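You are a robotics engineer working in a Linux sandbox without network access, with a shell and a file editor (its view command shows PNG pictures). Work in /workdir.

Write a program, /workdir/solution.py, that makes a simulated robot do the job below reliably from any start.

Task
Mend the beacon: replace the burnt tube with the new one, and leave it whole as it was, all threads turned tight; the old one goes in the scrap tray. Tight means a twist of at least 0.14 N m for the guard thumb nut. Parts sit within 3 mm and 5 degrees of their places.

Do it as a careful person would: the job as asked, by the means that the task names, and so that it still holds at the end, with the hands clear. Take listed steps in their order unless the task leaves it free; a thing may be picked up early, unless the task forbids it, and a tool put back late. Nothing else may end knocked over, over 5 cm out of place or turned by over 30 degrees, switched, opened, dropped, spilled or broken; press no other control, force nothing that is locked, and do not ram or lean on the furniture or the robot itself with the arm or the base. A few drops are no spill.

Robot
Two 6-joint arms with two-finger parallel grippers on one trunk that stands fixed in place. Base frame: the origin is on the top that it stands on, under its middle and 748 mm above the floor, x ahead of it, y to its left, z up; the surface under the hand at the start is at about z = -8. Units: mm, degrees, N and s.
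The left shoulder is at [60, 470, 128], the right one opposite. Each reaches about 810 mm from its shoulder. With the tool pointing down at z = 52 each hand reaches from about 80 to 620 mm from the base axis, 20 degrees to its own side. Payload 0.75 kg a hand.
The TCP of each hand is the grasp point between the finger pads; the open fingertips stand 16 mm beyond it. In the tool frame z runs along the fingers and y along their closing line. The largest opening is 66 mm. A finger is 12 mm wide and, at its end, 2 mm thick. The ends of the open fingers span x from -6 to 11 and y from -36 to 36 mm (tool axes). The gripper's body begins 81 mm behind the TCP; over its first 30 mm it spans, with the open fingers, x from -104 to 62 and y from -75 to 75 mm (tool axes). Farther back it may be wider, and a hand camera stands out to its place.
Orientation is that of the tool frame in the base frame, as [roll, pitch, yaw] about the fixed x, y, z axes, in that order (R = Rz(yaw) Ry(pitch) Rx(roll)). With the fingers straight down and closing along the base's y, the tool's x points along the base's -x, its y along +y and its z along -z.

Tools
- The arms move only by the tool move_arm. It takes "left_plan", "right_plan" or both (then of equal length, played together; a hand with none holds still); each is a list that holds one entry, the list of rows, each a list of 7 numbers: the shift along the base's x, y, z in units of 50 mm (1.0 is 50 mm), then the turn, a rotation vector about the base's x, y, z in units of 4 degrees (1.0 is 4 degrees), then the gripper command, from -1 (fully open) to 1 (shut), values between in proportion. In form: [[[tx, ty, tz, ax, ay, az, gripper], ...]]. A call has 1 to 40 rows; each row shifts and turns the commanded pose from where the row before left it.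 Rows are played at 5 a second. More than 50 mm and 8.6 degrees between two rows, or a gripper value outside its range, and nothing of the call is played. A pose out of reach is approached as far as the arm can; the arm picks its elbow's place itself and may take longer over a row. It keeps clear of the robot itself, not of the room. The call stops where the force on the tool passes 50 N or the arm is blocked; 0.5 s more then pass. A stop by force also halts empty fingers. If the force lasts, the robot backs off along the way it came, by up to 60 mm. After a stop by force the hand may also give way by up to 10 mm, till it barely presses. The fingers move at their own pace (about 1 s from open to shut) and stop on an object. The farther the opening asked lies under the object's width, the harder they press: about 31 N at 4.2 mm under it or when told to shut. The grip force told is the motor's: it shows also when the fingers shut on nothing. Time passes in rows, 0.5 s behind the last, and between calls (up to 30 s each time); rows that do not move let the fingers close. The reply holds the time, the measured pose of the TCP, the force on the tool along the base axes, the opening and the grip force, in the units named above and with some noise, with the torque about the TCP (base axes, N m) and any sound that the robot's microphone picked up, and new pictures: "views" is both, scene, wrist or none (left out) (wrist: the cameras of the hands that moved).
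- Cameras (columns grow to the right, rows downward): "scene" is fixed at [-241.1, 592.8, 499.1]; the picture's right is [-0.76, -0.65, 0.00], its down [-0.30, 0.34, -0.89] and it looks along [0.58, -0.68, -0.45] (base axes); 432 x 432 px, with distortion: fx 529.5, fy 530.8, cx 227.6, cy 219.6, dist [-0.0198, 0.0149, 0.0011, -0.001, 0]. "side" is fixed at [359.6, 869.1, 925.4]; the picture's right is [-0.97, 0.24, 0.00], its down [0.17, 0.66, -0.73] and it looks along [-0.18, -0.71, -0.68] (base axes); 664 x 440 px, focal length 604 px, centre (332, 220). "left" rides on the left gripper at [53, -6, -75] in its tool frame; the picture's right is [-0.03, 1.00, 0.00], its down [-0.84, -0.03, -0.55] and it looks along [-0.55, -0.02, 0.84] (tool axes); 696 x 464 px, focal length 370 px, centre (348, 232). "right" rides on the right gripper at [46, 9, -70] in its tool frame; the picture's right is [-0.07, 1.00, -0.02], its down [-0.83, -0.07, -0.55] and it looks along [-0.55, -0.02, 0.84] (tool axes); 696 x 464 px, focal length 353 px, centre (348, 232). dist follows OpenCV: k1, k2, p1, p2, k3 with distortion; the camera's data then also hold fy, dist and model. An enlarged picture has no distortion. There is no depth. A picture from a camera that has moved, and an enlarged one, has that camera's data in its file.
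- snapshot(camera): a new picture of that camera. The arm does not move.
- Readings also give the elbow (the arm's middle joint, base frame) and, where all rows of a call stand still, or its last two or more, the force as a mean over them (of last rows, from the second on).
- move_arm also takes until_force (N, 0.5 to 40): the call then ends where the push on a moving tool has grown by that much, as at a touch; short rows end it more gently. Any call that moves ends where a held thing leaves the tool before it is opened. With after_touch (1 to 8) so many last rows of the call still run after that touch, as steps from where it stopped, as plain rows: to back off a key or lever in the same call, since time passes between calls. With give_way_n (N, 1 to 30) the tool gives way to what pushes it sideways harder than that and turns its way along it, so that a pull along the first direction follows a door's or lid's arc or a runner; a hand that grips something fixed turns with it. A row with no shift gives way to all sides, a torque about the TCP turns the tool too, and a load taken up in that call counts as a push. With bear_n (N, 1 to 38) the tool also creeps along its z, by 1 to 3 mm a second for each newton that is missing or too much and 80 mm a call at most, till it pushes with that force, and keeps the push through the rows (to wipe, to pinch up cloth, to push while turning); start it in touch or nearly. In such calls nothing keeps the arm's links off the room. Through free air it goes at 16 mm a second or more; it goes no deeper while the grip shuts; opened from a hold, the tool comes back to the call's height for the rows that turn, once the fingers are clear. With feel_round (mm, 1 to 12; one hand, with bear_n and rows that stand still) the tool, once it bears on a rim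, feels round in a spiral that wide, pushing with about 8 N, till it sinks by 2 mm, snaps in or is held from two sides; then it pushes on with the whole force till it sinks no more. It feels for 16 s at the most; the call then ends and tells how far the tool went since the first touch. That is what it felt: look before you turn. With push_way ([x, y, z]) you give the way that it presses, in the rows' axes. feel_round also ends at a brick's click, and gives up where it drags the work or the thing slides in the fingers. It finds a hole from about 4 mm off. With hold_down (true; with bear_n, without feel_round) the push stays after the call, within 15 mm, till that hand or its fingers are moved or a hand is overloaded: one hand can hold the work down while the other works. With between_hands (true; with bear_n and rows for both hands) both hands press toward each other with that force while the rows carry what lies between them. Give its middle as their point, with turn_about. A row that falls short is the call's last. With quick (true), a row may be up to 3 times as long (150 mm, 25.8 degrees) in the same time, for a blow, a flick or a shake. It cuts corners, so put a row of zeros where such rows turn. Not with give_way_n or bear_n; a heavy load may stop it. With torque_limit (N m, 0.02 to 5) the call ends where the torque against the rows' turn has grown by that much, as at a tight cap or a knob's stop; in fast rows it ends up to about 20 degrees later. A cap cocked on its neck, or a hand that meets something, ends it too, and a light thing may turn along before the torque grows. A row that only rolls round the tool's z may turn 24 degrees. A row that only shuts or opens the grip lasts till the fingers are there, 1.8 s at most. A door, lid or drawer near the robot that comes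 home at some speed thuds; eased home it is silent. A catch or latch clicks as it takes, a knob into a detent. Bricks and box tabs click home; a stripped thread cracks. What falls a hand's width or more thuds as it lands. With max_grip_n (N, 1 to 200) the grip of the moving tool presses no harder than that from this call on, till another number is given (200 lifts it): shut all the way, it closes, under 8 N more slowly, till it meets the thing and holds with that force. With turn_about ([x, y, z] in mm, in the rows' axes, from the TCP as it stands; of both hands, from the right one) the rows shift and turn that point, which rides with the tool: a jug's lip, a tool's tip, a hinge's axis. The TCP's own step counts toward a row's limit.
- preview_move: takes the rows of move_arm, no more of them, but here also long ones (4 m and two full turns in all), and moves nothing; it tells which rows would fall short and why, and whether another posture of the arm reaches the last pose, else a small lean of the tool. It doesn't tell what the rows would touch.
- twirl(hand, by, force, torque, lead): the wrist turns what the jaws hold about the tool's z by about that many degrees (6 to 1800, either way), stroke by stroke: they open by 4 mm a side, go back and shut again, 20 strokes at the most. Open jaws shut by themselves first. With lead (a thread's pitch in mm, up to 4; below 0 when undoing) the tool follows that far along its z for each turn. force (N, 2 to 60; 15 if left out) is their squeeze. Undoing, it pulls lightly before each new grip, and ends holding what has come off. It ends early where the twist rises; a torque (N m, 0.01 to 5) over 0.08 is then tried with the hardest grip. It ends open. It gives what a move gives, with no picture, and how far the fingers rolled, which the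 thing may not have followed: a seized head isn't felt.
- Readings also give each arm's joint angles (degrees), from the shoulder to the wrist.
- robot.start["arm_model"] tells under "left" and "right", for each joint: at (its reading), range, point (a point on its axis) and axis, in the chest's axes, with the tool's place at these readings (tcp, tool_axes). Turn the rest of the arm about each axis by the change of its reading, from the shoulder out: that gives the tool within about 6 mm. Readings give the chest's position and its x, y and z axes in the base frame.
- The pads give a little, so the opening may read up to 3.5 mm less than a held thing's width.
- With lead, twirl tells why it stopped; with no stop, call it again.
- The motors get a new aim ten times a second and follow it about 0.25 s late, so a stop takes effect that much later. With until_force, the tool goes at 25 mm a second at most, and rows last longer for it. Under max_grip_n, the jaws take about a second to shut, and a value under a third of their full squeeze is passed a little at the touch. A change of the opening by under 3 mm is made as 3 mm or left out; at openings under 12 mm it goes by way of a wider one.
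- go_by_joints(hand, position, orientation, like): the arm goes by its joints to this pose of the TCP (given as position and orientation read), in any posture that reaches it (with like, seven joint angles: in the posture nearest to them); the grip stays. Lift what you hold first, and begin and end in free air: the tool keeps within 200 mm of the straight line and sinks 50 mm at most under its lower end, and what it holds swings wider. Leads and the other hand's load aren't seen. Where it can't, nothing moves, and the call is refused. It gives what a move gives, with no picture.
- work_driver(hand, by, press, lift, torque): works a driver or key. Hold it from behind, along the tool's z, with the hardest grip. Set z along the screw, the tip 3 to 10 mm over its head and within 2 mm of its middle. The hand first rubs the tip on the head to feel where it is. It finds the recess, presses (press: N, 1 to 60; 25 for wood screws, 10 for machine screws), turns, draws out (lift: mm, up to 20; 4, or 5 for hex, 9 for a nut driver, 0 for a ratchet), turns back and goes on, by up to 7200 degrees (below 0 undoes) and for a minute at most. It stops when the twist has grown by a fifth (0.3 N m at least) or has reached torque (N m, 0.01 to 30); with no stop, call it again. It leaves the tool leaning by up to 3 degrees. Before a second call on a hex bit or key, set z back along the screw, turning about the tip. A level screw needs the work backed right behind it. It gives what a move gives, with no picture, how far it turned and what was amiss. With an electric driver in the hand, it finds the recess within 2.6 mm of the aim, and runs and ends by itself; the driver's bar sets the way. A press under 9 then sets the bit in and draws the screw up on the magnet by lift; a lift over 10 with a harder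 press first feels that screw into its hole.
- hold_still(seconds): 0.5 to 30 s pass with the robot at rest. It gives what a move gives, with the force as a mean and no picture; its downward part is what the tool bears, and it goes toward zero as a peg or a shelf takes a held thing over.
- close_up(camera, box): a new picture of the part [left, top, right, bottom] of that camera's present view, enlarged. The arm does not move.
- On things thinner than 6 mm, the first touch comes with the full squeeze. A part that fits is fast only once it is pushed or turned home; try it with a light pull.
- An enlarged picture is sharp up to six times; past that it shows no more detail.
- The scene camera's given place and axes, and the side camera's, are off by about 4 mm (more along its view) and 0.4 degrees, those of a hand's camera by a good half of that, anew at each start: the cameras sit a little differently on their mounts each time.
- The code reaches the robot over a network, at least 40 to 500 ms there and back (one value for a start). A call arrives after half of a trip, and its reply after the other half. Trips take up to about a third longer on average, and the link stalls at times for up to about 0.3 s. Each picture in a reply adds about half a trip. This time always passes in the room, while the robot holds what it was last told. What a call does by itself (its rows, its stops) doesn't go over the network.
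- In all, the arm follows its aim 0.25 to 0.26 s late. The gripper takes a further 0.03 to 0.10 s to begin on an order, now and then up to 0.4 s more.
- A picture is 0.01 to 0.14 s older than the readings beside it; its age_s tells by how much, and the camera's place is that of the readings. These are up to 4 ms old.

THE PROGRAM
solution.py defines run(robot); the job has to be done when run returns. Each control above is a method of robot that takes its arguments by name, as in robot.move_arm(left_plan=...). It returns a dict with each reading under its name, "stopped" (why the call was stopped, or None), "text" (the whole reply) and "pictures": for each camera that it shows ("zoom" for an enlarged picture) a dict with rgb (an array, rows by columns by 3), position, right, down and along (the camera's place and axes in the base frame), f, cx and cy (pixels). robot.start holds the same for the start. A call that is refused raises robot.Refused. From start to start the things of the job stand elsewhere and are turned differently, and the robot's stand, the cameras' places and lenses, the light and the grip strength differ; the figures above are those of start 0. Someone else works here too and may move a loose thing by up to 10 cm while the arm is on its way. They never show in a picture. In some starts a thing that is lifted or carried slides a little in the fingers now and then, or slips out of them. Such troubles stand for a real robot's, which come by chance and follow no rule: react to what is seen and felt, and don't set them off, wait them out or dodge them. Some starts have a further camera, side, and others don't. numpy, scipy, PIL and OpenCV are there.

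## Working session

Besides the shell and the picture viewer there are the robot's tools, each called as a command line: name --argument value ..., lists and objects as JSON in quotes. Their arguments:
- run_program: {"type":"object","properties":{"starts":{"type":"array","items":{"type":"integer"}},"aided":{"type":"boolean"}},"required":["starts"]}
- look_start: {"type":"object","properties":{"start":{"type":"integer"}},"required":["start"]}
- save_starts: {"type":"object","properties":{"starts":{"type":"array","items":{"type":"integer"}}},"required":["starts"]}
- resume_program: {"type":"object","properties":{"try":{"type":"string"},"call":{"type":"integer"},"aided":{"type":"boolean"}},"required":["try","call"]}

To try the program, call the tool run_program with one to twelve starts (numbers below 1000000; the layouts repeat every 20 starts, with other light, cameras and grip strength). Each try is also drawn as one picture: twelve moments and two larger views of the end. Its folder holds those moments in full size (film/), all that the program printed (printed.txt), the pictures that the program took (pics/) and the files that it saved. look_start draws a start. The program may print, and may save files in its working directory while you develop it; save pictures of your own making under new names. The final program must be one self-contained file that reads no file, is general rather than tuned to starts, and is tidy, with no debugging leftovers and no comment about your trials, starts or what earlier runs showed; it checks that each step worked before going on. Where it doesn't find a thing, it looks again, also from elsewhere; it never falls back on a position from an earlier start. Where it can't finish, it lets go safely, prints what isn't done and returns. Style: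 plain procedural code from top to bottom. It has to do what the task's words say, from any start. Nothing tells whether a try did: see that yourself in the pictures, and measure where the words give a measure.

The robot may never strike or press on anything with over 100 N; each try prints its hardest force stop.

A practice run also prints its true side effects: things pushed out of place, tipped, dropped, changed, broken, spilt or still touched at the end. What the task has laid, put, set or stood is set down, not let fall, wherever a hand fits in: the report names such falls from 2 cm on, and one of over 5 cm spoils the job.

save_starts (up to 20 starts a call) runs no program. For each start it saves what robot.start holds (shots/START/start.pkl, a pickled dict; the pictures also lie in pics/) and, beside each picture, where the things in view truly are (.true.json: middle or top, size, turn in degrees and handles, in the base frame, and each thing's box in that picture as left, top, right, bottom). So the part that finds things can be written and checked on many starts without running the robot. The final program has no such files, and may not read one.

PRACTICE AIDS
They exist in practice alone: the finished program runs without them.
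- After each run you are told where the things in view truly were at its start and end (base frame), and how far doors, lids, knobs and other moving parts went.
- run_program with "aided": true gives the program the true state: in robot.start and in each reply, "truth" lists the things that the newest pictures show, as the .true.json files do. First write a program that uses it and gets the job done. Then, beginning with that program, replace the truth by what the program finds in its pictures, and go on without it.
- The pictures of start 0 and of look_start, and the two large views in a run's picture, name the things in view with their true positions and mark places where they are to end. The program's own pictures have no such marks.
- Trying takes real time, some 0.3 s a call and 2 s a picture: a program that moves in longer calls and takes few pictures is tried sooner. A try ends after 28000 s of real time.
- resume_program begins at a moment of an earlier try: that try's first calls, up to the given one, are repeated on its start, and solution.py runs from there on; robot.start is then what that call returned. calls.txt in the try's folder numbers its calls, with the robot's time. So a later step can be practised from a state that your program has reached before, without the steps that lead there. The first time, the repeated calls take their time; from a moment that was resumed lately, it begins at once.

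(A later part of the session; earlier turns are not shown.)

```bash
cd /workdir && cat src/p4* src/p8*
```

```text
# --------------------------------------------------- the table and its map

CELL = 5
GRID = np.stack(np.meshgrid(np.arange(-200, 700, CELL), np.arange(-650, 700, CELL), 0.0,
                            indexing="ij"), -1)[:, :, 0]
HOME = {"left": np.array([330.0, 380, 330]), "right": np.array([310.0, -330, 330])}


def table_height():
    return S["level"] - BASE_HEIGHT * S["size"]


def cells(points):
    index = np.round((points[..., :2] - GRID[0, 0, :2]) / CELL).astype(int)
    return np.clip(index, 0, np.array(GRID.shape[:2]) - 1)


def body(t):
    return to_world(t, np.vstack([s["points"] for s in t["shape"][0]]))


def footprint(points):
    """The cells under a convex body."""
    rim = cv2.convexHull(cells(points)[:, ::-1].astype(np.int32))
    return cv2.fillConvexPoly(np.zeros(GRID.shape[:2], np.uint8), rim, 1) > 0


def distance_from(mask):
    return ndimage.distance_transform_edt(~mask) * CELL


def carve(views):
    """Map the heights of all that is not known by name: what hides the bare table is solid."""
    heights = np.full(GRID.shape[:2], 300.0)
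    paper = np.zeros(GRID.shape[:2])
    for view in views:
        for z in range(288, -1, -12):
            pixels = project(view, GRID + UP * (table_height() + z))
            empty = in_view(view, pixels) & (sample(bare_table(view), pixels) > 0.9)
            heights[empty] = np.minimum(heights[empty], z)
        vote = (view["image"].mean(-1) > 60) * np.where(plain(view), 1, -1)
        paper += in_view(view, pixels) * sample(vote.astype(np.float32), pixels)
    depth = np.zeros(GRID.shape[1])
    for i in range(cells(np.array([150, 0]))[0], len(GRID)):  # the leaflet leans back from its foot
        depth = (depth + CELL) * (heights[i] > 0)
        heights[i] = np.minimum(heights[i], np.where(paper[i] > 0, 20, 140) + 1.6 * depth)
    heights = ndimage.median_filter(heights, 3)
    heights[(GRID[..., 0] < 30) & (abs(GRID[..., 1]) < 350)] = 0  # open air behind the table
    for t in S["things"].values():
        heights[distance_from(footprint(body(t))) < 18] = 0
    S["fixed"] = heights


def height_map(but=()):
    """How high things stand over the table, leaving out those named."""
    heights = S["fixed"].copy()
    x, y = GRID[..., 0], GRID[..., 1]
    heights[np.hypot(x, y) < 60] = 110  # the mast's foot
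    heights[(x < 25) & (abs(y) < 30)] = 600  # and its pole
    for name, t in S["things"].items():
        for s in t["shape"][0] if name not in but else ():
            points = to_world(t, s["points"])
            under = footprint(points)
            heights[under] = np.maximum(heights[under], points[:, 2].max() - table_height())
    return heights


def hand_points(p, R, width):
    """Points all over the hand, but for its fingertips."""
    tip, middle, root = finger_sections(width)
    finger = np.vstack([*np.linspace(tip, middle, 7)[1:], root])
    return p + np.vstack([finger, finger * [1, -1, 1], HAND_POINTS]) @ R.T


def crowding(heights, p, R, width):
    """0 where the hand has room to spare, growing as it comes near things or into them."""
    points = hand_points(p, R, width)
    total = 0
    for spread, weight in ((0, 1), (8, 0.3), (18, 0.05)):
        near = (points + hoop(spread, 0, count=6)[:, None]).reshape(-1, 3)
        depth = heights[tuple(cells(near).T)] + table_height() + 5 - near[:, 2]
        total += weight * np.clip(depth.max(), 0, 20)
    return total


def facing(target, R, distance):
    """Where the TCP has to be for its camera to show a target clear of the fingers."""
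    return target - R @ (np.array([50, 0, -73]) + distance * np.array([-0.36, 0, 0.93]))


def survey(shift=0):
    """Look over the whole table from above with both hands."""
    for hand in HANDS:
        p, R = pose(hand)
        move(hand, [p[0] - 20, p[1], 330], R)
    views = []
    for hand, side in zip(HANDS, (1, -1)):
        for x, y, lean in ((320, 200, 10), (210, 110, 10), (90, 100, 0), (90, 170, 22), (220, 240, 15)):
            move(hand, [x, side * (y + shift), 330], down(180, -lean), 45)
            views.append(look(hand))
        move(hand, HOME[hand], down(180), 45)
        views.append(look(hand))
        seen = np.vstack([hues(v)[v["image"].mean(-1) > 60] for v in views if v["hand"] == hand])
        counts = ndimage.gaussian_filter(np.histogram2d(*seen.T, 100, [[-1, 1], [-1, 1]])[0], 1)
        common = np.argwhere((counts == ndimage.maximum_filter(counts, 7)) & (counts > 0.2 * counts.max()))
        S["table hue"][hand] = min(common, key=sum) / 50 - 0.99  # the bluest common colour
    return views


# ------------------------------------------------------------- calibration

def whole_beacon(p, R):
    return dict(thing("base", p, R), shape=assembly(S["fitted"]))


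def sight_beacon(views):
    """Find the whole beacon by its amber dome; give the views that agree on it, each with its fit."""
    found = []
    for view in views:
        hue = hues(view)
        amber = ndimage.binary_closing((hue[..., 0] > 0.3) & (hue[..., 1] > 0.7), iterations=4)
        for blob in blobs(amber, 400)[:3]:
            guess = whole_beacon(at_height(view, blob.mean(0), 75) - UP * 45, np.eye(3))
            t = search(view, spun(guess, range(-180, 0, 9)), [20, 20, 0], [9, 9, 15, 3, 3, 5],
                       [view["fingers"]])
            if t["match"] > 0.5 and shown(view, t) > 0.4:
                found.append((view, t))
    if not found:
        return []
    best = max(found, key=lambda pair: pair[1]["match"] * shown(*pair))[1]
    found = [(view, t if t["R"][:, 0] @ best["R"][:, 0] > 0 else dict(t, R=t["R"] @ yawed(180)))
             for view, t in found]
    return [(view, t) for view, t in found
            if norm(t["p"] - best["p"]) < 90 and t["R"][:, 0] @ best["R"][:, 0] > 0.97]


def calibrate(sightings):
    """Find both arms' errors, and the beacon's place and size, from views of it and of the fingers."""
    def unpack(x):
        base = dict(whole_beacon(x[30:33], yawed(x[33])), size=1 + x[34])
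        return dict(left=x[:15], right=x[15:30]), base

    def misses(x, pairs):
        errors, base = unpack(x)
        result = []
        for view, on_base, points, targets, normals, _ in pairs:
            aim_camera(view, errors[view["hand"]])
            pixels = project(view, to_world(base if on_base else view["fingers"], points))
            result.append(((targets - pixels) * normals).sum(1))
        return np.concatenate(result)

    arm_sigma = [1.5, 1.5, 1.5, 3, 3, 3, 1, 1, 1, 2.2, 2.2, 2.2, 0.2, 0.2, 0.2]
    sigma = np.array(arm_sigma * 2 + [1e4, 1e4, 1e4, 1e4, 0.03])
    x = np.r_[np.zeros(30), sightings[-1][1]["p"], heading(sightings[-1][1]["R"][:, 0]), 0]
    fits = [(view, True, dict(t)) for view, t in sightings]
    for view in S["finger views"]:
        fits.append((view, False, fit([dict(view, fingers=NOTHING)], view["fingers"], [3, 3, 3, 0, 0, 0],
                                      reaches=(14, 10, 6, 4, 3, 2))))
    for reach, spreads in ((3, (50, 10, 3, 1)), (3, (1, 1)), (2, (0.7, 0.7))):
        pairs = []
        for view, on_base, t in fits:
            E = edges(view, t, [view["fingers"]] * on_base)
            points, pixels, normals, way, weights = match_edges(view, E, reach)
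            pairs.append((view, on_base, to_local(t, points), pixels + normals * way[:, None], normals, weights))
        weights = np.concatenate([pair[-1] for pair in pairs])
        for spread in spreads:
            now = misses(x, pairs)
            J = np.array([now - misses(x + nudge, pairs) for nudge in np.eye(len(x)) / 1000]).T * 1000
            x += robust_step(J, now, weights * max(spread, 1) ** 2, spread, x, sigma)
        left = misses(x, pairs)
        errors, base = unpack(x)
        fits = [(view, on_base, base if on_base else view["fingers"]) for view, on_base, _ in fits]
    S.update(errors=errors, size=base["size"], base=base, level=base["p"][2])
    S["things"]["base"] = base
    return np.mean(abs(left[weights > 0]) < 1)


def close_sightings(hand, count):
    """See the beacon from near by, in postures as unlike one another as there is room for."""
    heights, target = height_map(), S["base"]["p"] + UP * 20
    home = heading(SHOULDER[hand] - target)
    turns = [leaning(lean, home + side) @ down(yaw) for lean in (0, 15, 30, 45)
             for side in (-60, -30, 0, 30, 60) for yaw in home + np.arange(-100, 101, 25)]
    poses = [(facing(target, R, distance), R) for R in turns for distance in (215, 270)]
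    poses = [(p, R) for p, R in poses if p[2] > target[2] + 125
             and strain(hand, p, R) == 0 and crowding(heights, p, R, 66) == 0]
    postures = np.array([joints_for(hand, *pair) for pair in poses]).reshape(-1, 6) * [1, 2, 2, 1.5, 1.5, 0.6]
    chosen = [postures[:, 1].argmax()] if poses else []
    while 0 < len(chosen) < count:
        chosen.append(norm(postures[:, None] - postures[chosen]).min(1).argmax())
    sightings = []
    for i in sorted(set(chosen), key=lambda i: postures[i, 5]):
        if not sightings:
            move(hand, (poses[i][0] + HOME[hand] * [1, 1, 1.3]) / 2, down(180), 45)
        move(hand, *poses[i], 40)
        view = look(hand)
        t = search(view, [S["base"]], [20, 20, 0], [9, 9, 9, 3, 3, 3], [view["fingers"]])
        sightings.append((view, t))
    move(hand, (pose(hand)[0] + HOME[hand] * [1, 1, 1.3]) / 2, down(180), 45)
    move(hand, HOME[hand], down(180), 45)
    return [(view, t) for view, t in sightings if t["match"] > 0.45]


def take_bearings():
    """Survey the table, calibrate the arms on the beacon and give the views."""
    views = survey()
    sightings = sight_beacon(views)
    if not sightings:
        views += survey(60)
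        sightings = sight_beacon(views)
    if not sightings:
        raise RuntimeError("the beacon was not found")
    S["finger views"] = views[2::3]
    calibrate(sightings)
    carve([aim_camera(view, S["errors"][view["hand"]]) for view in views])
    sightings = [(view, S["base"]) for view, _ in sightings]
    S["main"] = min(HANDS, key=lambda hand: norm(SHOULDER[hand] - S["base"]["p"]))
    for hand in HANDS:
        closer = close_sightings(hand, 6 if hand == S["main"] else 4)
        sightings += closer
        views += [view for view, _ in closer]
    if calibrate(sightings) < 0.6:
        raise RuntimeError("the views of the beacon do not agree")
    arrow = [sum(sample(view["image"], project(view, to_world(S["base"], [0, y, 0]))).sum()
                 for view, _ in sightings) for y in (-43.5, 43.5)]
    if arrow[1] > arrow[0]:  # the base's -y is the side with the white arrow
        S["base"]["R"] = S["base"]["R"] @ yawed(180)
    return [aim_camera(view, S["errors"][view["hand"]]) for view in views]



# ----------------------------------------------------------------- the job

def look_round():
    views = take_bearings()
    tube, tray = sight_tube(views), sight_tray(views)
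    if not (tube and tray):
        views += survey(60)
        tube, tray = sight_tube(views), sight_tray(views)
    if not (tube and tray):
        raise RuntimeError("the new tube or the scrap tray was not found")
    S["things"].update({"new tube": tube, "tray": tray})
    carve(views)
    for hand, towards in plan_pull().items():
        keep_clear(*pulling_pose(hand, towards), 50)


def withdraw():
    """Set down whatever is still held and take both hands away."""
    for hand in list(S["held"]):
        try:
            set_down(hand, standing_place(hand) if S["held"][hand]["kind"] == "tube" else parking_place(hand))
        except Slipped:
            continue
    for hand in HANDS:
        if "fixed" in S:
            go_home(hand)


def run(robot):
    S.clear()
    S.update({"robot": robot, "now": robot.start, "size": 1.0, "things": {}, "held": {}, "heard": "",
              "table hue": {}, "ceiling": np.full(GRID.shape[:2], 999.0),
              "errors": {hand: np.zeros(15) for hand in HANDS},
              "play": dict.fromkeys(HANDS, PLAY), "width": dict.fromkeys(HANDS, 66),
              "fitted": [(kind, 0) for kind in ("tube", *COVERS)] + [("nut", x) for x in STUDS]})
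    S["aim"] = {hand: (read_pose(hand)[0] + UP * 6, down(180)) for hand in HANDS}
    work(job())


COVERS = ("ring", "lens", "dome", "guard")


def job():
    steps = [("find the parts", look_round), ("stand the new tube ready", stand_tube)]
    steps += [(f"take off the {name}", unscrew, name) for name in NUTS]
    steps += [(f"take off the {name}", lambda name: take_off(S["main"], name), name) for name in COVERS[::-1]]
    steps += [("put the burnt tube in the tray", scrap_tube)]
    steps += [(f"put on the {name}", lambda name: put_on(S["main"], name), name) for name in ("new tube", *COVERS)]
    steps += [(f"turn the {name} tight", screw_on, name) for name in NUTS]
    return steps


def work(steps):
    for i, (_, step, *arguments) in enumerate(steps):
        try:
            step(*arguments)
        except (RuntimeError, S["robot"].Refused) as trouble:
            print(f"Stopped: {trouble}. Not done: " + "; ".join(left[0] for left in steps[i:]))
            break
    withdraw()
```

```bash
cd /workdir && cat src/p5*
```

```text
# ------------------------------------------------------------ holding parts

# For each part: the fingertips' height on it, its width there, the squeeze.
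GRIPS = {"guard": (79.5, 22.7, 25), "dome": (46, 54.3, 15), "lens": (36, 46.3, 15),
         "ring": (4, 40.3, 15), "nut": (6, 20.7, 20), "tube": (5.5, 23.7, 20)}


def holds(hand, kind):
    return -4.5 < opening(hand) - GRIPS[kind][1] * S["size"] < 2.5


def gap_for(kind):
    return min(66, GRIPS[kind][1] * S["size"] + (9 if kind == "nut" else 14))


def carried(hand):
    """The thing in a hand, where it is now."""
    (p, R), t = pose(hand), S["held"][hand]
    return dict(t, p=p + R @ t["p"], R=R @ t["R"])


def note_hold(hand, t, hand_pose=None):
    p, R = hand_pose or pose(hand)
    S["held"][hand] = dict(t, p=R.T @ (t["p"] - p), R=R.T @ t["R"])


def begin_hold(hand, name, t, hand_pose=None):
    """The fingers have taken a round thing and brought its axis into the plane between them."""
    S["things"].pop(name, None)
    note_hold(hand, dict(t, name=name), hand_pose)
    t = S["held"][hand]
    axis, waist = t["R"][:, 2], UP * (GRIPS[t["kind"]][0] + 5)
    gripped = to_world(t, waist) * [1, 0, 1]
    t["R"] = turn(np.degrees(np.cross(axis, unit(axis * [1, 0, 1])))) @ t["R"]
    t["p"] = t["p"] + gripped - to_world(t, waist)


def watch_hold(hand):
    """Break off if the fingers have lost their part, and note where that was."""
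    if hand in S["held"] and opening(hand) < 0.6 * GRIPS[S["held"][hand]["kind"]][1]:
        t = carried(hand)
        del S["held"][hand]
        S["things"][t["name"]] = resting(t["kind"], t["p"])[0]
        raise Slipped


def measure_hold(hand, view):
    """See how the part lies in the fingers now."""
    t = carried(hand)
    sigma = [2, 2, 2, 3, 3, 3 * (t["kind"] == "guard")]
    seen = fit([view], t, sigma)
    if seen["match"] < 0.6:
        waist, R = to_world(t, UP * (GRIPS[t["kind"]][0] + 5)), pose(hand)[1]
        tips = [turn(R[:, 1] * angle) for angle in range(-12, 13, 4)]
        guesses = [dict(t, p=waist + tip @ (t["p"] - waist), R=tip @ t["R"]) for tip in tips]
        slid = search(view, guesses, [5, 5, 6], sigma, [view["fingers"]], 8)
        seen = slid if slid["match"] > seen["match"] + 0.08 else seen
    if seen["match"] > 0.35:
        note_hold(hand, t["kind"] == "tube" and by_stripe(view, seen) or seen)


def pose_to_put(hand, goal):
    """The hand's pose that brings what it holds to a goal."""
    R = goal["R"] @ S["held"][hand]["R"].T
    return goal["p"] - R @ S["held"][hand]["p"], R


def pose_to_take(t):
    """The hand's pose on an upright part, with the camera on the part's -y side."""
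    R = t["R"] @ down(-90)
    return to_world(t, UP * GRIPS[t["kind"]][0]) - R @ TIP, R


def travel(hand, p, R):
    """Go to a pose, no higher than it takes to clear all that is on the way."""
    heights = ndimage.maximum_filter(height_map(), 5) + table_height()
    points = np.vstack([hand_points(0, np.eye(3), opening(hand)), TIP])
    if hand in S["held"]:
        points = np.vstack([points, body(S["held"][hand])])
    start, start_R = pose(hand)
    level = min(start[2], p[2])
    for at, q in zip(np.linspace(start, p, 25), np.linspace(joints(hand), joints_for(hand, p, R), 25)):
        there = at + points @ chain(hand, q)[1].T
        needed = at[2] + (heights[tuple(cells(there).T)] - there[:, 2]).max() + 10
        level = max(level, min(needed, table_height() + 240))
    stages = [(np.r_[start[:2], level], start_R)] * int(level > start[2] + 3)
    stages += [(np.r_[p[:2], level], R)] * int(level > p[2] + 3) + [(p, R)]
    for stage in stages:
        if move(hand, *stage):
            return
        mend_aim(hand, lead_of(hand))


def go_home(hand):
    if norm(pose(hand)[0] - HOME[hand]) > 30:
        travel(hand, HOME[hand], down(180))


def take_turn(hand, width):
    """Clear the table's middle for one hand, and open it."""
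    go_home("right" if hand == "left" else "left")
    if S["width"][hand] != width:
        grip(hand, width)


def close_on(hand, name, t, p, R):
    """Go down to a thing and grip it; tell whether the fingers have it."""
    above = (pose(hand)[0] - p) @ UP
    settle(hand, p + UP * above, R, 2, 3)
    lower(hand, p + UP * 8, R, 12)
    if lower(hand, p, R) < 5:
        grip(hand, 0, GRIPS[t["kind"]][2])
        if holds(hand, t["kind"]):
            begin_hold(hand, name, t)
            return True
    let_go(hand, t)
    return False


def let_go(hand, t):
    """Open the fingers round a thing and rise clear of it."""
    S["held"].pop(hand, None)
    ease(hand)
    grip(hand, gap_for(t["kind"]))
    p, R = pose(hand)
    move(hand, p + UP * 12, R, 6)
    move(hand, np.r_[p[:2], body(t)[:, 2].max() + 45], R)


def parking_place(hand):
    """A clear place for the part in a hand, near the beacon and out of the hands' way."""
    heights, kind = height_map(), S["held"][hand]["kind"]
    top = body(thing(kind, np.zeros(3), np.eye(3)))[:, 2].max()
    room = distance_from((heights > 0) | (GRID[..., 0] < 20) | (S["ceiling"] < top + 15))
    spare = room - GRIPS[kind][1] / 2 - 30 * (kind == "guard")
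    cost = norm(GRID - S["base"]["p"]) - 4 * np.minimum(spare, 35) + 1e4 * (spare < 12)
    cost += 0.5 * abs(norm((GRID - SHOULDER[hand])[..., :2]) - 370)
    best = (np.inf, None)
    for i in np.argsort(cost[::3, ::3], axis=None)[:250]:
        place, spent = GRID[::3, ::3].reshape(-1, 3)[i] + UP * table_height(), cost[::3, ::3].flat[i]
        for yaw in (0, 30, -30, 60, -60, 90, -90) if spent < best[0] else ():
            t = thing(kind, place, yawed(heading(carried(hand)["R"][:, 0]) + yaw))
            p, R = pose_to_put(hand, t)
            trouble = strain(hand, p, R) + strain(hand, p + UP * 70, R) + crowding(heights, p, R, gap_for(kind))
            trouble += max(0, 15 - room[tuple(cells(body(t)).T)].min())
            best = min(best, (spent + 50 * trouble + 0.3 * abs(yaw), t), key=lambda pair: pair[0])
    return best[1]


def set_down(hand, goal):
    """Stand what the hand holds on the table."""
    p, R = pose_to_put(hand, goal)
    travel(hand, p + UP * 22, R)
    measure_hold(hand, look(hand))
    p, R = pose_to_put(hand, goal)
    lower(hand, p + UP * 6, R, 8)
    lower(hand, p - UP * 2, R, 2.5)
    t = carried(hand)
    S["things"][t["name"]] = dict(goal, p=np.r_[t["p"][:2], goal["p"][2]])
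    let_go(hand, t)


# ------------------------------------------------------------ finding things

# How a part can rest on the table: its tilt and the height of its origin.
RESTS = {"tube": ((103, 20.1), (0, 11.3), (37, 12))}
LEAST_MATCH = 0.55


def set_fitted(parts):
    S["fitted"] = parts
    S["base"] = S["things"]["base"] = dict(S["base"], shape=assembly(parts))


def follow_base(view, others=(), span=15):
    """Bring the base's place up to date; tell whether the view shows it."""
    others = [*others, *map(carried, S["held"])]
    sigma = [3, 3, 0.7 if view["hand"] == S["main"] else 3, 0, 0, 3]
    guess = dict(S["base"], p=np.r_[S["base"]["p"][:2], S["level"]])
    t = fit([view], guess, sigma, others)
    if t["match"] < 0.7:
        turns = 6 * np.arange(-(span // 15), span // 15 + 1)
        elsewhere = search(view, spun(guess, turns), [span, span, 0], sigma, others)
        t = elsewhere if elsewhere["match"] > t["match"] + 0.1 else t
    if t["match"] > 0.45:
        S["base"] = S["things"]["base"] = t
    return t["match"] > 0.45


def outlooks(hand, target, distance):
    """Poses that show a target, the easiest first."""
    heights, home = height_map(), heading(SHOULDER[hand] - target)
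    found = []
    for yaw in (0, 60, -60, 120, -120):
        turns = [leaning(lean, home) @ down(home + yaw) for lean in (0, 15, -15, 30, 45)]
        poses = [(facing(target, R, distance + more), R) for more in (0, 50) for R in turns]
        costs = [strain(hand, p, R) + crowding(heights, p - UP * 10, R, 66) for p, R in poses]
        found.append((min(costs), poses[np.argmin(costs)]))
    found.sort(key=lambda pair: pair[0])
    return [outlook for cost, outlook in found if cost < found[0][0] + 3]


def find_base(hand):
    for outlook in outlooks(hand, S["base"]["p"], 340):
        travel(hand, *outlook)
        if follow_base(look(hand), span=120):
            return
    raise RuntimeError("the beacon's base was not found")


def approach_base(hand, p, R, top=0):
    """Hover clear above the beacon, over a pose on it, and see where the beacon is now."""
    before = S["base"]
    hanging = pose(hand)[0][2] - body(carried(hand))[:, 2].min() if hand in S["held"] else 16
    level = max(body(before)[:, 2].max(), top) + hanging + 16
    for _ in range(3):
        travel(hand, *along_with(before, S["base"], np.r_[p[:2], level], R))
        view = look(hand)
        if follow_base(view):
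            return view
        find_base(hand)
    raise RuntimeError("the beacon's base was not found")


def sight_on_beacon(hand, kind, x, grasp):
    """The part as it is seen in its seat or caught above it, or None."""
    take_turn(hand, gap_for(kind))
    view = approach_base(hand, *grasp(seated(kind, x)), body(seated(kind, x))[:, 2].max())
    t = seated(kind, x)
    sigma = [1.5, 1.5, 1.5, 1, 1, 2 * (kind == "guard")]
    for height in [0, 3, 6] if kind == "nut" else [0]:
        seen = fit([view], raised(t, height), sigma)
        if seen["match"] > LEAST_MATCH + 0.05:
            return seen
    guesses = [raised(t, height) for height in np.arange(0, CATCHES[kind][0][0] + 3, 3)]
    seen = search(view, guesses, [6, 6, 0], [2, 2, 3, 3, 3, sigma[5]])
    return seen if seen["match"] > LEAST_MATCH - 0.05 else None


def resting(kind, place, over=0):
    """The ways in which a part may rest at a place on the table, or at a height over it."""
    guesses = []
    for angle, height in RESTS.get(kind, ((0, 0),)):
        t = thing(kind, np.r_[place[:2], table_height() + (over + height) * S["size"]], turn([0, angle, 0]))
        guesses += spun(t, range(0, 360, 15) if angle else range(0, 180, 10) if kind == "guard" else [0])
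    return guesses


def sigma_for(t):
    return [4, 4, 1.5, 3, 3, 8] if tilt(t["R"]) > 5 else [4, 4, 1.5, 0.3, 0.3, 8 * (t["kind"] == "guard")]


def table_round(view, place, radius):
    """The share of a circle that shows the bare table."""
    return sample(bare_table(view), project(view, place + hoop(radius, 0))).mean()


def sight_tube(views):
    """The new tube: a small white thing on the bare table. Or None."""
    found = []
    for view in views:
        table, light = bare_table(view), view["image"].mean(-1)
        white = plain(view) & (light > 0.9 * (light * table).sum() / (table.sum() + 1))
        for blob in blobs(ndimage.binary_opening(white, iterations=2), 60):
            place = at_height(view, blob.mean(0), table_height() + 18)
            pixel = norm(place - view["C"]) / view["f"]
            if len(blob) * pixel ** 2 < 3500 and table_round(view, place, 42) > 0.45 and pixel < 2:
                t = search(view, resting("tube", place), [14, 14, 0], [4, 4, 1.5, 0.3, 0.3, 8])
                found.append(dict(t, merit=t["match"] * shown(view, t)))
    return max(found, default=None,
               key=lambda t: sum(u["merit"] ** 4 for u in found if norm(u["p"] - t["p"]) < 20) + t["merit"])


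def sight_tray(views):
    """The scrap tray: the rectangle that covers the most red and the least bare table. Or None."""
    red, clear = np.zeros((2,) + GRID.shape[:2], np.float32)
    for view in views:
        pixels = project(view, GRID + UP * (table_height() + 22))
        red += in_view(view, pixels) * sample(redness(view), pixels)
        clear += in_view(view, pixels) * sample(bare_table(view), pixels)
    evidence = (red - clear) / np.maximum(red + clear, 1)
    offsets, best = GRID[:41, :41] - GRID[20, 20], (0.2, None)
    for yaw in range(0, 180, 10):
        inside = np.float32((abs(offsets @ yawed(yaw)) <= [72, 56, 1]).all(-1))
        score = cv2.filter2D(evidence, -1, cv2.blur(inside, (3, 3))) / inside.sum()
        place = GRID.reshape(-1, 3)[score.argmax()] + UP * table_height()
        best = max(best, (score.max(), dict(thing("tray", place, yawed(yaw)), size=1)), key=lambda pair: pair[0])
    return best[1]


def see(view, t):
    """The thing as the view shows it near its last place, or None."""
    others = [u for u in S["things"].values() if norm(u["p"] - t["p"]) > 40]
    turns = (0, -15, 15) if sigma_for(t)[5] else (0,)
    seen = search(view, spun(t, turns), [15, 15, 0], sigma_for(t), others)
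    return seen if seen["match"] > LEAST_MATCH else None


def scour(view, name, radius):
    """The likeliest sighting of a loose part within a radius of its last place, or None."""
    t, found = S["things"][name], []
    parts = [u for key, u in S["things"].items() if key not in (name, "base", "tray")]
    steps = 60 * np.arange(-round(radius / 60), round(radius / 60) + 1)
    for place in t["p"] + box(steps, steps, (0,)):
        on_base = (abs(to_local(S["base"], place)[:2]) < [110, 80]).all()
        if norm(place - t["p"]) < radius + 30 and norm(place - view["C"]) < 520 and in_view(view, project(view, place)):
            for over in (0, BASE_HEIGHT)[:1 + on_base]:
                guesses = resting(t["kind"], place, over)
                u = search(view, guesses, [32, 32, 0], sigma_for(guesses[0]), tries=3)
                free = ((abs(to_local(S["base"], u["p"])[:2]) < [80, 50]).all() if over
                        else table_round(view, u["p"], GRIPS[t["kind"]][1] / 2 + 22) > 0.3)
                if free and u["match"] > LEAST_MATCH and all(norm(u["p"] - v["p"]) > 17 for v in parts):
                    found.append(u)
    return max(found, default=None, key=lambda u: u["match"] * shown(view, u) ** 0.5)


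def look_closely(hand, name):
    t = S["things"][name]
    travel(hand, *outlooks(hand, body(t).mean(0), 200)[0])
    view = look(hand)
    return see(view, t) or scour(view, name, 0)


def find(hand, name):
    """Look for a loose part where it was, then round there, then all over the table."""
    last = S["things"][name]
    take_turn(hand, 66)
    seen = look_closely(hand, name)
    for outlook in outlooks(hand, last["p"], 330)[:3] + [None]:
        if seen:
            break
        travel(hand, *outlook or (HOME[hand], down(180)))
        views = [look(hand)] if outlook else survey()
        hints = filter(None, [scour(view, name, 150 if outlook else 600) for view in views])
        for hint in sorted(hints, key=lambda t: -t["match"])[:5]:
            S["things"][name] = hint
            seen = seen or look_closely(hand, name)
        S["things"][name] = last
    if not seen:
        raise RuntimeError(f"the {name} was not found")
    S["things"][name] = seen
    return seen


# ------------------------------------------------ taking off and putting on

# The heights over its seat at which a part can catch on its way down, and at which it is past that.
CATCHES = {"guard": [(68, 50), (16.7, 0)], "dome": [(60, 45), (3.9, 0)], "lens": [(50, 40), (18, 0)],
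           "ring": [(47, 38), (16, 0)], "nut": [(14.5, 6.6)], "tube": [(11.3, 7)]}


def take(hand, name, grasp):
    """Pick up a standing part, turning the hand about it if that gives more room; tell whether that worked."""
    t, heights = S["things"][name], height_map(but=[name])
    take_turn(hand, gap_for(t["kind"]))

    def effort(yaw):
        p, R = grasp(*spun(t, [yaw]))
        return strain(hand, p, R) + crowding(heights, p, R, gap_for(t["kind"])) + abs(yaw) / 30

    yaw = min(range(-180, 180, 15), key=effort)
    p, R = grasp(*spun(t, [yaw]))
    travel(hand, np.r_[p[:2], body(t)[:, 2].max() + 36], R)
    seen = see(look(hand), t)
    if not seen:
        return False
    turned, = spun(seen, [yaw])
    if not close_on(hand, name, seen if t["kind"] in ("tube", "guard") else turned, *grasp(turned)):
        return False
    rise(hand, 25, 10)
    return True


def lift_off(hand, name, t):
    """Grip a part on the beacon and lift it clear; tell whether that worked."""
    p, R = pose_to_take(dict(t, R=S["base"]["R"]))
    if not close_on(hand, name, t, p, R):
        return False
    set_fitted([part for part in S["fitted"] if part[0] != name])
    lower(hand, p + UP * 20, R, 7, UP)
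    lower(hand, p + UP * (CATCHES[name][0][0] + 12) * S["size"], R, 20, UP)
    return True


def take_off(hand, name, x=0, grasp=pose_to_take, loosen=lift_off):
    """Take a part off the beacon and park it; if it falls on the way, pick it up again."""
    kind = name.split()[-1]
    for _ in range(6):
        try:
            t = sight_on_beacon(hand, kind, x, grasp)
            if not t and name in S["things"]:
                set_fitted([part for part in S["fitted"] if part != (kind, x)])
                find(hand, name)
                taken = take(hand, name, grasp)
            else:
                taken = loosen(hand, name, t or seated(kind, x))
            if taken:
                set_down(hand, parking_place(hand))
                S["things"][name] = see(look(hand), S["things"][name]) or find(hand, name)
                return
        except Slipped:
            rise(hand, 30)
    raise RuntimeError(f"the {name} did not come off")


def line_up(hand, kind, height, x, aside):
    """Bring a part down to just over a height above its seat; give the pose that seats it."""
    p, R = pose_to_put(hand, seated(kind, x))
    move(hand, p + UP * (height + (28 if kind == "nut" else 10)), R, 15)  # a nut would hide its stud
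    view = look(hand)
    measure_hold(hand, view)
    follow_base(view)
    p, R = pose_to_put(hand, seated(kind, x))
    p = p + aside
    for attempt in range(8):  # joints at rest move in jerks, so a miss is mended by coming down anew
        move(hand, *by_wrist(hand, p + UP * (height + 10), R), 12)
        lower(hand, p + UP * (height + 2.5), R, 2.5)
        askew = turn_vector(R @ pose(hand)[1].T) * [0.3, 0.3, 1 if kind == "guard" else 0.1]
        if max(norm(miss(hand, p, R)[:2]), norm(askew)) < 0.55 + 0.05 * attempt + 0.8 * (height > 30):
            break
    return p, R


def sink(hand, p, R, height):
    """Lower a part to a height above its seat; give the height that it is then seen at."""
    lower(hand, p + UP * height, R, 2.5)
    measure_hold(hand, look(hand))
    t = carried(hand)
    return t["p"][2] - seated(t["kind"])["p"][2]


def seat(hand, kind, x):
    """Lower the part in the hand onto the beacon, past all that it could catch on."""
    approach_base(hand, *pose_to_put(hand, seated(kind, x)))
    for catch, past in np.array(CATCHES[kind]) * S["size"]:
        for aside in [0, 0, *hoop(1, 0, count=4), *hoop(2, 0, count=6)]:
            if sink(hand, *line_up(hand, kind, catch, x, aside), past - 2) < past + 2.2:
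                break
            ease(hand)
        else:
            return False
    return kind != "tube" or push_home(hand)


def put_on(hand, name, x=0, grasp=pose_to_take):
    """Fetch a part and set it in its seat, until it is seen to sit there."""
    kind = name.split()[-1]
    known = kind != "tube"
    for _ in range(7):
        if not known and kind == "tube":
            ready_tube()
        elif not known:
            find(hand, name)
        known = False
        try:
            if not take(hand, name, grasp):
                continue
            if not seat(hand, kind, x):
                set_down(hand, standing_place(hand) if kind == "tube" else parking_place(hand))
                continue
            S["things"][name] = carried(hand)
            let_go(hand, S["things"][name])
        except Slipped:
            rise(hand, 30)
        t = sight_on_beacon(hand, kind, x, grasp)
        if t:
            S["things"][name], known = t, True
            off = t["p"] - seated(kind, x)["p"]
            if norm(off[:2]) < 3 and off[2] < 2.8 + THREAD * (kind == "nut") and tilt(t["R"]) < 5:
                del S["things"][name]
                set_fitted(S["fitted"] + [(kind, x)])
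                return
    raise RuntimeError(f"the {name} could not be put in its seat")
```

```bash
cd /workdir && cat src/p6* src/p7*
```

```text
# -------------------------------------------------------------- thumb nuts

STROKE = 40  # as far as the fingers can turn beside the guard
THREAD = 6.6  # how far a nut rises from tight to free
NUTS = {"first nut": STUDS[0], "second nut": STUDS[1]}


def risen(nut):
    return to_local(S["base"], nut["p"])[2] - SEAT["nut"]


def nut_pose(nut):
    """The hand's pose on a nut, leaning a little away from the guard."""
    outward = heading(nut["R"][:, 0] * S["stud"])
    R = leaning(4.5, outward) @ down(outward + S["camera side"])
    return to_world(nut, UP * (GRIPS["nut"][0] + 4)) - R @ [0.3, 0, 12], R


def choose_stance(x):
    """Choose the hand for the nut at x, and whether its camera is to be outside or over the guard."""
    heights, efforts = height_map(but=["base"]), {}
    for side in (0, 180):
        S.update({"stud": x, "camera side": side})
        p, R = nut_pose(seated("nut", x))
        poses = [(p + UP * 50, R), (p, R @ yawed(30)), (p, R @ yawed(-30))]
        for hand in HANDS:
            efforts[hand, side] = 3 * (hand != S["main"]) + sum(
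                strain(hand, *pair) + crowding(heights, *pair, 30) for pair in poses)
    hand, S["camera side"] = min(efforts, key=efforts.get)
    return hand


def sight_nut(hand, nut):
    """The nut on its stud as the hand sees it now, or None. The base's place follows it."""
    view, base = look(hand), S["base"]
    nut = search(view, [dict(nut, R=base["R"])], [8, 8, 0], [3, 3, 1.5, 0, 0, 0])
    if nut["match"] < 0.45:
        return None
    stud = np.array([S["stud"], 0, 0])
    block = dict(base, p=np.r_[nut["p"][:2], base["p"][2]], shape=([solid(BLOCK["points"] - stud)], []))
    cage = dict(base, shape=([lathe([(39, 0), (39, 75)])], []))
    block = search(view, spun(block, range(-9, 10, 3)), [0, 0, 0], [0.7, 0.7, 0.7, 0, 0, 3], [nut, cage])
    R = block["R"] if block["match"] > 0.4 else base["R"]
    S["base"] = S["things"]["base"] = dict(base, p=np.r_[nut["p"][:2], base["p"][2]] - R @ stud * S["size"], R=R)
    return dict(nut, R=R)


def reach_nut(hand, nut):
    """Bring the open fingers down from over the guard to either side of a nut."""
    take_turn(hand, gap_for("nut"))
    p, R = nut_pose(nut)
    move(hand, p + UP * 60 + unit((p - S["base"]["p"]) * [1, 1, 0]) * 8, R)
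    settle(hand, p + UP * 20, R, 2, 3)
    nut = sight_nut(hand, nut)
    return nut if nut and lower(hand, *nut_pose(nut), 7) < 3 else None


def turning_axis(R, nut):
    """A roll of the wrist disturbs the base least, but a nut that is nearly free must stay upright."""
    return -UP if risen(nut) > THREAD - 1.4 else R[:, 2]


def centre_on_nut(hand, nut, roll):
    """Open the fingers and centre them on the nut, rolled; give the nut as seen, or None."""
    take_turn(hand, gap_for("nut"))
    nut = sight_nut(hand, nut)
    if nut:
        p, R = nut_pose(nut)
        settle(hand, p, turn(turning_axis(R, nut) * roll) @ R, 1.2, 3)
        ease(hand)
    return nut


def strokes(hand, nut, way):
    """Turn the nut on (way 1) or off (way -1) in quick strokes; tell whether it grew stiff."""
    half = turning_axis(S["aim"][hand][1], nut) * way * STROKE / 2
    there = [row(hand, rotation=half, width=0)] * 2 + [row(hand, width=0)]
    back = [row(hand, rotation=-half)] * 2 + [row(hand)]
    stopped = play(hand, (there + back) * 6, max_grip_n=200, quick=True, torque_limit=0.1)
    if stopped:
        grip(hand, gap_for("nut"))
    return bool(stopped)


def wrench(hand, way, torque):
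    """One slow stroke, bearing down so that the base stays put; tell whether the torque was reached."""
    grip(hand, 0)
    press(hand, *pose(hand), -UP * 8)
    stopped = play(hand, [row(hand, rotation=S["aim"][hand][1][:, 2] * way * STROKE / 16)] * 16, torque_limit=torque)
    if not stopped:
        ease(hand)
    grip(hand, gap_for("nut"))
    return "torque" in (stopped or "")


def base_stayed(view, rise):
    """Tell that the base has not come up with the nut."""
    base, held, x = S["base"], [carried(view["hand"])], S["stud"]
    tipped = base["R"] @ turn([0, -np.sign(x) * np.degrees(rise / 140), 0])
    lifted = dict(base, p=base["p"] + UP * rise * 80 / 140, R=tipped)
    return search(view, spun(base, (-4, 0, 4)), [6, 6, 0], [3, 3, 0.3, 0, 0, 3], held)["match"] > max(
        0.35, search(view, [lifted], [6, 6, 0], [3, 3, 0.3, 0.3, 0.3, 3], held)["match"])


def lift_nut(hand, name, nut):
    """Try with a light pull whether the nut comes off."""
    grip(hand, 0, GRIPS["nut"][2])
    begin_hold(hand, name, nut)
    p, R = pose(hand)
    if lower(hand, p + UP * 16, R, 4, UP) < 2 and base_stayed(look(hand), 16):
        return True
    lower(hand, p, R)
    ease(hand)
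    del S["held"][hand]
    return False


def turn_off(hand, name, nut):
    """Unscrew a nut until it rises no more and lift it off; tell whether that worked."""
    nut, stiff, before = reach_nut(hand, nut), True, -9
    set_fitted([part for part in S["fitted"] if part != ("nut", S["stud"])])
    for _ in range(30):
        nut = nut and centre_on_nut(hand, nut, STROKE / 2)
        if not nut:
            break
        if risen(nut) > THREAD - 1.6 and (stiff or risen(nut) < before + 0.25):
            nut = centre_on_nut(hand, nut, 0)
            if nut and lift_nut(hand, name, nut):
                return True
            stiff, before = False, -9
        elif stiff:
            wrench(hand, -1, 0.6)
            stiff = False
        else:
            before, stiff = risen(nut), strokes(hand, nut, -1)
    let_go(hand, seated("nut", S["stud"]))
    return False


def turn_tight(hand, nut):
    """Run a nut down its thread and tighten it; tell whether it is down and tight."""
    nut, limits, before = reach_nut(hand, nut), [], 99
    for _ in range(36):
        nut = nut and centre_on_nut(hand, nut, -STROKE / 2)
        if not nut:
            break
        if not limits:
            stiff = strokes(hand, nut, 1)
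            limits = [0.22, 0.17] if stiff or risen(nut) > before - 0.1 else []
            before = risen(nut)
        elif wrench(hand, 1, limits.pop(0)) and not limits:
            if risen(nut) < 1.5:
                let_go(hand, nut)
                return True
            nut = centre_on_nut(hand, nut, STROKE / 2)  # stiff too early: it is cocked
            if nut:
                wrench(hand, -1, 0.6)
    let_go(hand, seated("nut", S["stud"]))
    return False


def unscrew(name):
    take_off(choose_stance(NUTS[name]), name, NUTS[name], nut_pose, turn_off)


def screw_on(name):
    x = NUTS[name]
    hand = choose_stance(x)
    for _ in range(3):
        if name in S["things"]:
            put_on(hand, name, x, nut_pose)
        nut = sight_on_beacon(hand, "nut", x, nut_pose)
        if not nut:
            set_fitted(S["fitted"][:-1])
            S["things"][name] = resting("nut", seated("nut", x)["p"])[0]
        elif turn_tight(hand, nut):
            return
    raise RuntimeError(f"the {name} could not be turned tight")

# --------------------------------------------------------------- the tubes

def side_grip(t, skew, camera, sideways=0):
    """The hand's pose on a tube that is not upright. skew: between the fingers and its axis."""
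    coil = heading(t["R"][:, 2])
    R = turn(t["R"][:, 2] * sideways) @ leaning(tilt(t["R"]) - skew, coil) @ down(coil + camera)
    along = 12 + 0.2 * max(0, skew - 77 + 8 * (camera == 0))
    return to_world(t, UP * along) - R @ (TIP - [0, 0, 3.5]), R


def side_grips(name, hands):
    """Ways to take a tube that is not upright, the best first: cost, hand, pose."""
    t, heights, ways = S["things"][name], height_map(but=[name]), []
    for skew in (45, 55, 70, 80, 90) if tilt(t["R"]) > 60 else (0, 17, 35):
        for camera in (180, 0):
            for sideways in (0, 20, -20):
                p, R = side_grip(t, skew, camera, sideways)
                for hand in hands:
                    cost = crowding(heights, p, R, gap_for("tube")) + strain(hand, p, R) + strain(hand, p + UP * 50, R)
                    cost += 1.5 * (skew > (55 if camera else 45)) + abs(tilt(t["R"]) - skew) / 100 + abs(sideways) / 40
                    ways.append((cost + 0.3 * (camera == 0) + 0.3 * (hand != S["main"]), hand, p, R))
    return sorted(ways, key=lambda way: way[0])


def pick_up_tube(name, hands):
    """Lift a tube that is not upright; give the hand that has it, or None."""
    t = S["things"][name]
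    _, hand, p, R = side_grips(name, hands)[0]
    take_turn(hand, gap_for("tube"))
    travel(hand, p + UP * 45, R)
    view = look(hand)
    seen = see(view, t) or fit([view], t, sigma_for(t))
    if seen["match"] < 0.35 or not close_on(hand, name, seen, p + seen["p"] - t["p"], R):
        return None
    rise(hand, 25, 10)
    measure_hold(hand, look(hand))
    return hand


def standing_place(hand):
    """Where and how the hand can stand the tube that it holds, or else lay it ready for that."""
    heights = height_map()
    room = distance_from((heights > 0) | (GRID[..., 0] < 20) | (S["ceiling"] < 80))
    cost = 0.3 * norm(GRID - S["base"]["p"]) - 4 * np.minimum(room, 70) + 1e4 * (room < 35)
    for arm in {hand, S["main"]}:
        cost += 0.5 * abs(norm((GRID - SHOULDER[arm])[..., :2]) - 370)
    back = -S["held"][hand]["R"][2]  # towards the wrist, in the tube's frame
    best = (np.inf, None)
    for angle, height in RESTS["tube"][1::-1]:
        for i in np.argsort(cost[::4, ::4], axis=None)[:100] if angle or back[2] > 0.45 else ():
            place = GRID[::4, ::4].reshape(-1, 3)[i] + UP * (table_height() + height * S["size"])
            spent = cost[::4, ::4].flat[i] + 50 * strain(S["main"], place + UP * 90, down(180)) + angle
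            for towards in range(0, 360, 20) if spent < best[0] else ():
                t = thing("tube", place, leaning(-angle, towards) @ yawed(towards - heading(back)))
                uses = [(hand, *pose_to_put(hand, t))] + [(S["main"], *side_grip(t, 55, 180))] * (angle > 0)
                trouble = sum(strain(arm, p, R) + strain(arm, p + UP * 60, R) for arm, p, R in uses)
                if spent + 50 * trouble < best[0]:
                    trouble += sum(crowding(heights, p, R, gap_for("tube")) for _, p, R in uses)
                    swing = abs(joints_for(*uses[0]) - joints(hand))[3:].sum()
                    best = min(best, (spent + 50 * trouble + 0.1 * swing, t), key=lambda pair: pair[0])
    return best[1]


def stand_tube():
    """Stand the new tube on its pins."""
    for _ in range(10):
        upright = tilt(S["things"]["new tube"]["R"]) < 10
        t = find(S["main"] if upright else side_grips("new tube", HANDS)[0][1], "new tube")
        if tilt(t["R"]) < 10:
            return t
        try:
            hand = pick_up_tube("new tube", HANDS)
            if hand:
                set_down(hand, standing_place(hand))
        except Slipped:
            continue
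    raise RuntimeError("the new tube could not be stood up")


def ready_tube():
    """Have the new tube stand, and look at it from all sides until its stripe shows."""
    hand = S["main"]
    for offset in (0, 20, -20):
        t = stand_tube()
        for yaw in heading(SHOULDER[hand] - t["p"]) + offset + np.array([0, 70, 140, -70, -140]):
            R = down(yaw)
            places = [t["p"] + UP * 115 + R[:, 0] * out for out in (75, 45, 15)]
            travel(hand, min(places, key=lambda p: strain(hand, p, R) + crowding(height_map(), p, R, 66)), R)
            view = look(hand)
            seen = see(view, t)
            if seen and by_stripe(view, seen):
                S["things"]["new tube"] = by_stripe(view, seen)
                return
    raise RuntimeError("the new tube's stripe was not found")


def pulling_pose(hand, towards):
    """The left hand astride the burnt tube or the right one on it, leaning towards a heading."""
    if hand == "left":
        R = down(towards + 180, -50)
        return S["base"]["p"] + yawed(towards)[:, 0] * 16 + UP * 2 - R @ [-1.7, 0, 16], R
    R = down(towards + 180, -42)
    return to_world(S["base"], UP * 11.5) - R @ (TIP - [0, 0, 3.5]), R


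def plan_pull():
    """The headings towards which the two hands lean, nearly opposite to one another."""
    heights, costs = height_map(but=["base"]), {}
    for hand in HANDS:
        for towards in range(-180, 180, 5):
            p, R = pulling_pose(hand, towards)
            q = joints_for(hand, p, R)
            off_axis = abs(wrap(2 * (towards - heading(S["base"]["R"][:, 0])))) / 2
            costs[hand, towards] = (strain(hand, p, R) + strain(hand, p + UP * 60, R) + crowding(heights, p, R, 50)
                                    + 6 * abs(np.sin(np.radians(q[3:5])).prod())
                                    + 0.7 * (hand == "left" and 18 < off_axis < 50))
    pairs = [(a, wrap(a + apart)) for a in range(-180, 180, 5) for apart in range(155, 206, 5)]
    best = min(pairs, key=lambda ab: costs["left", ab[0]] + costs["right", ab[1]] - abs(wrap(ab[0] - ab[1])) / 15)
    return dict(zip(HANDS, best))


def keep_clear(p, R, width):
    """Keep tall things from being parked where a hand will be."""
    points = hand_points(p, R, width)
    ceiling = np.full(GRID.shape[:2], 999.0)
    np.minimum.at(ceiling, tuple(cells(points).T), points[:, 2] - table_height())
    S["ceiling"] = np.minimum(S["ceiling"], ndimage.minimum_filter(ceiling, 9))


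def bear_on_base(towards):
    """Hold the base down with the left hand."""
    take_turn("left", 52 * S["size"])
    approach_base("left", *pulling_pose("left", towards))
    p, R = pulling_pose("left", towards)
    settle("left", p + UP * 25, R, 2, 3)
    follow_base(look("left"))
    p, R = pulling_pose("left", towards)
    lower("left", p - UP * 2, R)
    touch = pose("left")
    press("left", *touch, -UP * 10)
    return touch


def grip_burnt_tube(towards):
    grip("right", gap_for("tube"))
    for distance in (45, 18):
        p, R = pulling_pose("right", towards)
        settle("right", p - R[:, 2] * distance, R, 2, 3)
        follow_base(look("right"), [fingers(*pose("left"), opening("left"))])
    p, R = pulling_pose("right", towards)
    lower("right", p, R, 5, R[:, 2])
    grip("right", 0)
    return pose("right")


def pull_tube():
    """The left hand holds the base down while the right one pulls the burnt tube ever harder."""
    towards = plan_pull()
    touch = bear_on_base(towards["left"])
    p, R = pulling_pose("right", towards["right"])
    back = yawed(towards["right"])[:, 0]
    travel("right", p - R[:, 2] * 130, R)
    for _ in range(3):
        hold = grip_burnt_tube(towards["right"])
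        S["heard"] = ""
        for force in range(3, 40, 3):
            press("left", *touch, -UP * np.clip(0.7 * force, 10, 17))
            press("right", *hold, (UP + 0.2 * back) * force)
            free = miss("right", *hold)[2] - miss("left", *touch)[2] > 16
            if free:
                break
        ease("right")
        out = free and (holds("right", "tube") or "pop" in S["heard"])
        if out:
            set_fitted([])
            break
    else:
        grip("right", gap_for("tube"))
    move("right", pose("right")[0] + UP * 30 + back * 90, R)
    ease("left")
    rise("left", 70)
    go_home("left")
    if not out:
        raise RuntimeError("the burnt tube could not be pulled")
    begin_hold("right", "burnt tube", seated("tube"), hold)


def scrap_tube():
    """Pull the burnt tube and lay it in the tray, until the tray's floor shows it."""
    pull_tube()
    for _ in range(5):
        try:
            if "right" not in S["held"]:
                find("right", "burnt tube")
                if not pick_up_tube("burnt tube", ["right"]):
                    continue
            measure_hold("right", find_tray("right"))
            set_down("right", place_in_tray("right"))
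        except Slipped:
            rise("right", 30)
        take_turn("right", 66)
        view, tray = find_tray("right"), S["things"]["tray"]
        floor = project(view, to_world(tray, box(range(-50, 51, 4), range(-34, 35, 4), (16,))))
        if sample(redness(view), floor).mean() < 0.94:
            S["things"].pop("burnt tube", None)
            return
    raise RuntimeError("the burnt tube is not in the tray")


def find_tray(hand):
    for outlook in outlooks(hand, S["things"]["tray"]["p"], 330):
        travel(hand, *outlook)
        view = look(hand)
        tray = sight_tray([view])
        if tray:
            S["things"]["tray"] = tray
            return view
    raise RuntimeError("the scrap tray was not found")


def place_in_tray(hand):
    """How the hand can rest the tube that it holds on the tray's floor."""
    heights, back = height_map(but=["tray"]), -S["held"][hand]["R"][2]
    angle, height = min(RESTS["tube"], key=lambda rest: abs(rest[0] - np.degrees(np.arccos(back[2]))))
    places = []
    for towards in range(0, 360, 15):
        place = S["things"]["tray"]["p"] + yawed(towards) @ [15, 0, height * S["size"] + 4]
        places.append(thing("tube", place, leaning(-angle, towards) @ yawed(towards - heading(back))))

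    def effort(t):
        p, R = pose_to_put(hand, t)
        swing = abs(joints_for(hand, p, R) - joints(hand))[3:].sum()
        return strain(hand, p, R) + strain(hand, p + UP * 60, R) + crowding(heights, p, R, 40) + swing / 200

    return min(places, key=effort)


def by_stripe(view, t):
    """The tube, turned so that its -y is at its red stripe; None if the view does not show that."""
    outward = hoop(1, 0, count=120)
    points = to_world(t, 11.84 * outward + UP * np.array([8, 11, 14])[:, None, None])
    pixels = project(view, points)
    visible = outward @ unit(to_local(t, view["C"]) * [1, 1, 0]) > 0.45
    visible &= in_view(view, pixels[1]) & ~hidden(view["fingers"], points[1], view["C"], 0.7)
    if visible.sum() < 12:
        return None
    red = sample(hues(view), pixels)[:, visible, 0].mean(0)
    red = np.maximum(red - np.median(red) - 0.25, 0)
    if red.sum() < 0.6:
        return None
    return dict(t, R=t["R"] @ yawed(heading(red @ outward[visible]) + 90))


def push_home(hand):
    """Push the tube into its socket until it snaps in or goes no deeper."""
    grip(hand, 0)
    S["heard"] = ""
    for force in range(9, 28, 3):
        snapped = "snap" in S["heard"]
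        p, R = pose_to_put(hand, seated("tube"))
        if press(hand, p + UP * miss(hand, p, R)[2], R, -UP * force) or snapped:
            break
    ease(hand)
    measure_hold(hand, look(hand))
    return "snap" in S["heard"] or carried(hand)["p"][2] < S["base"]["p"][2] + 1
```

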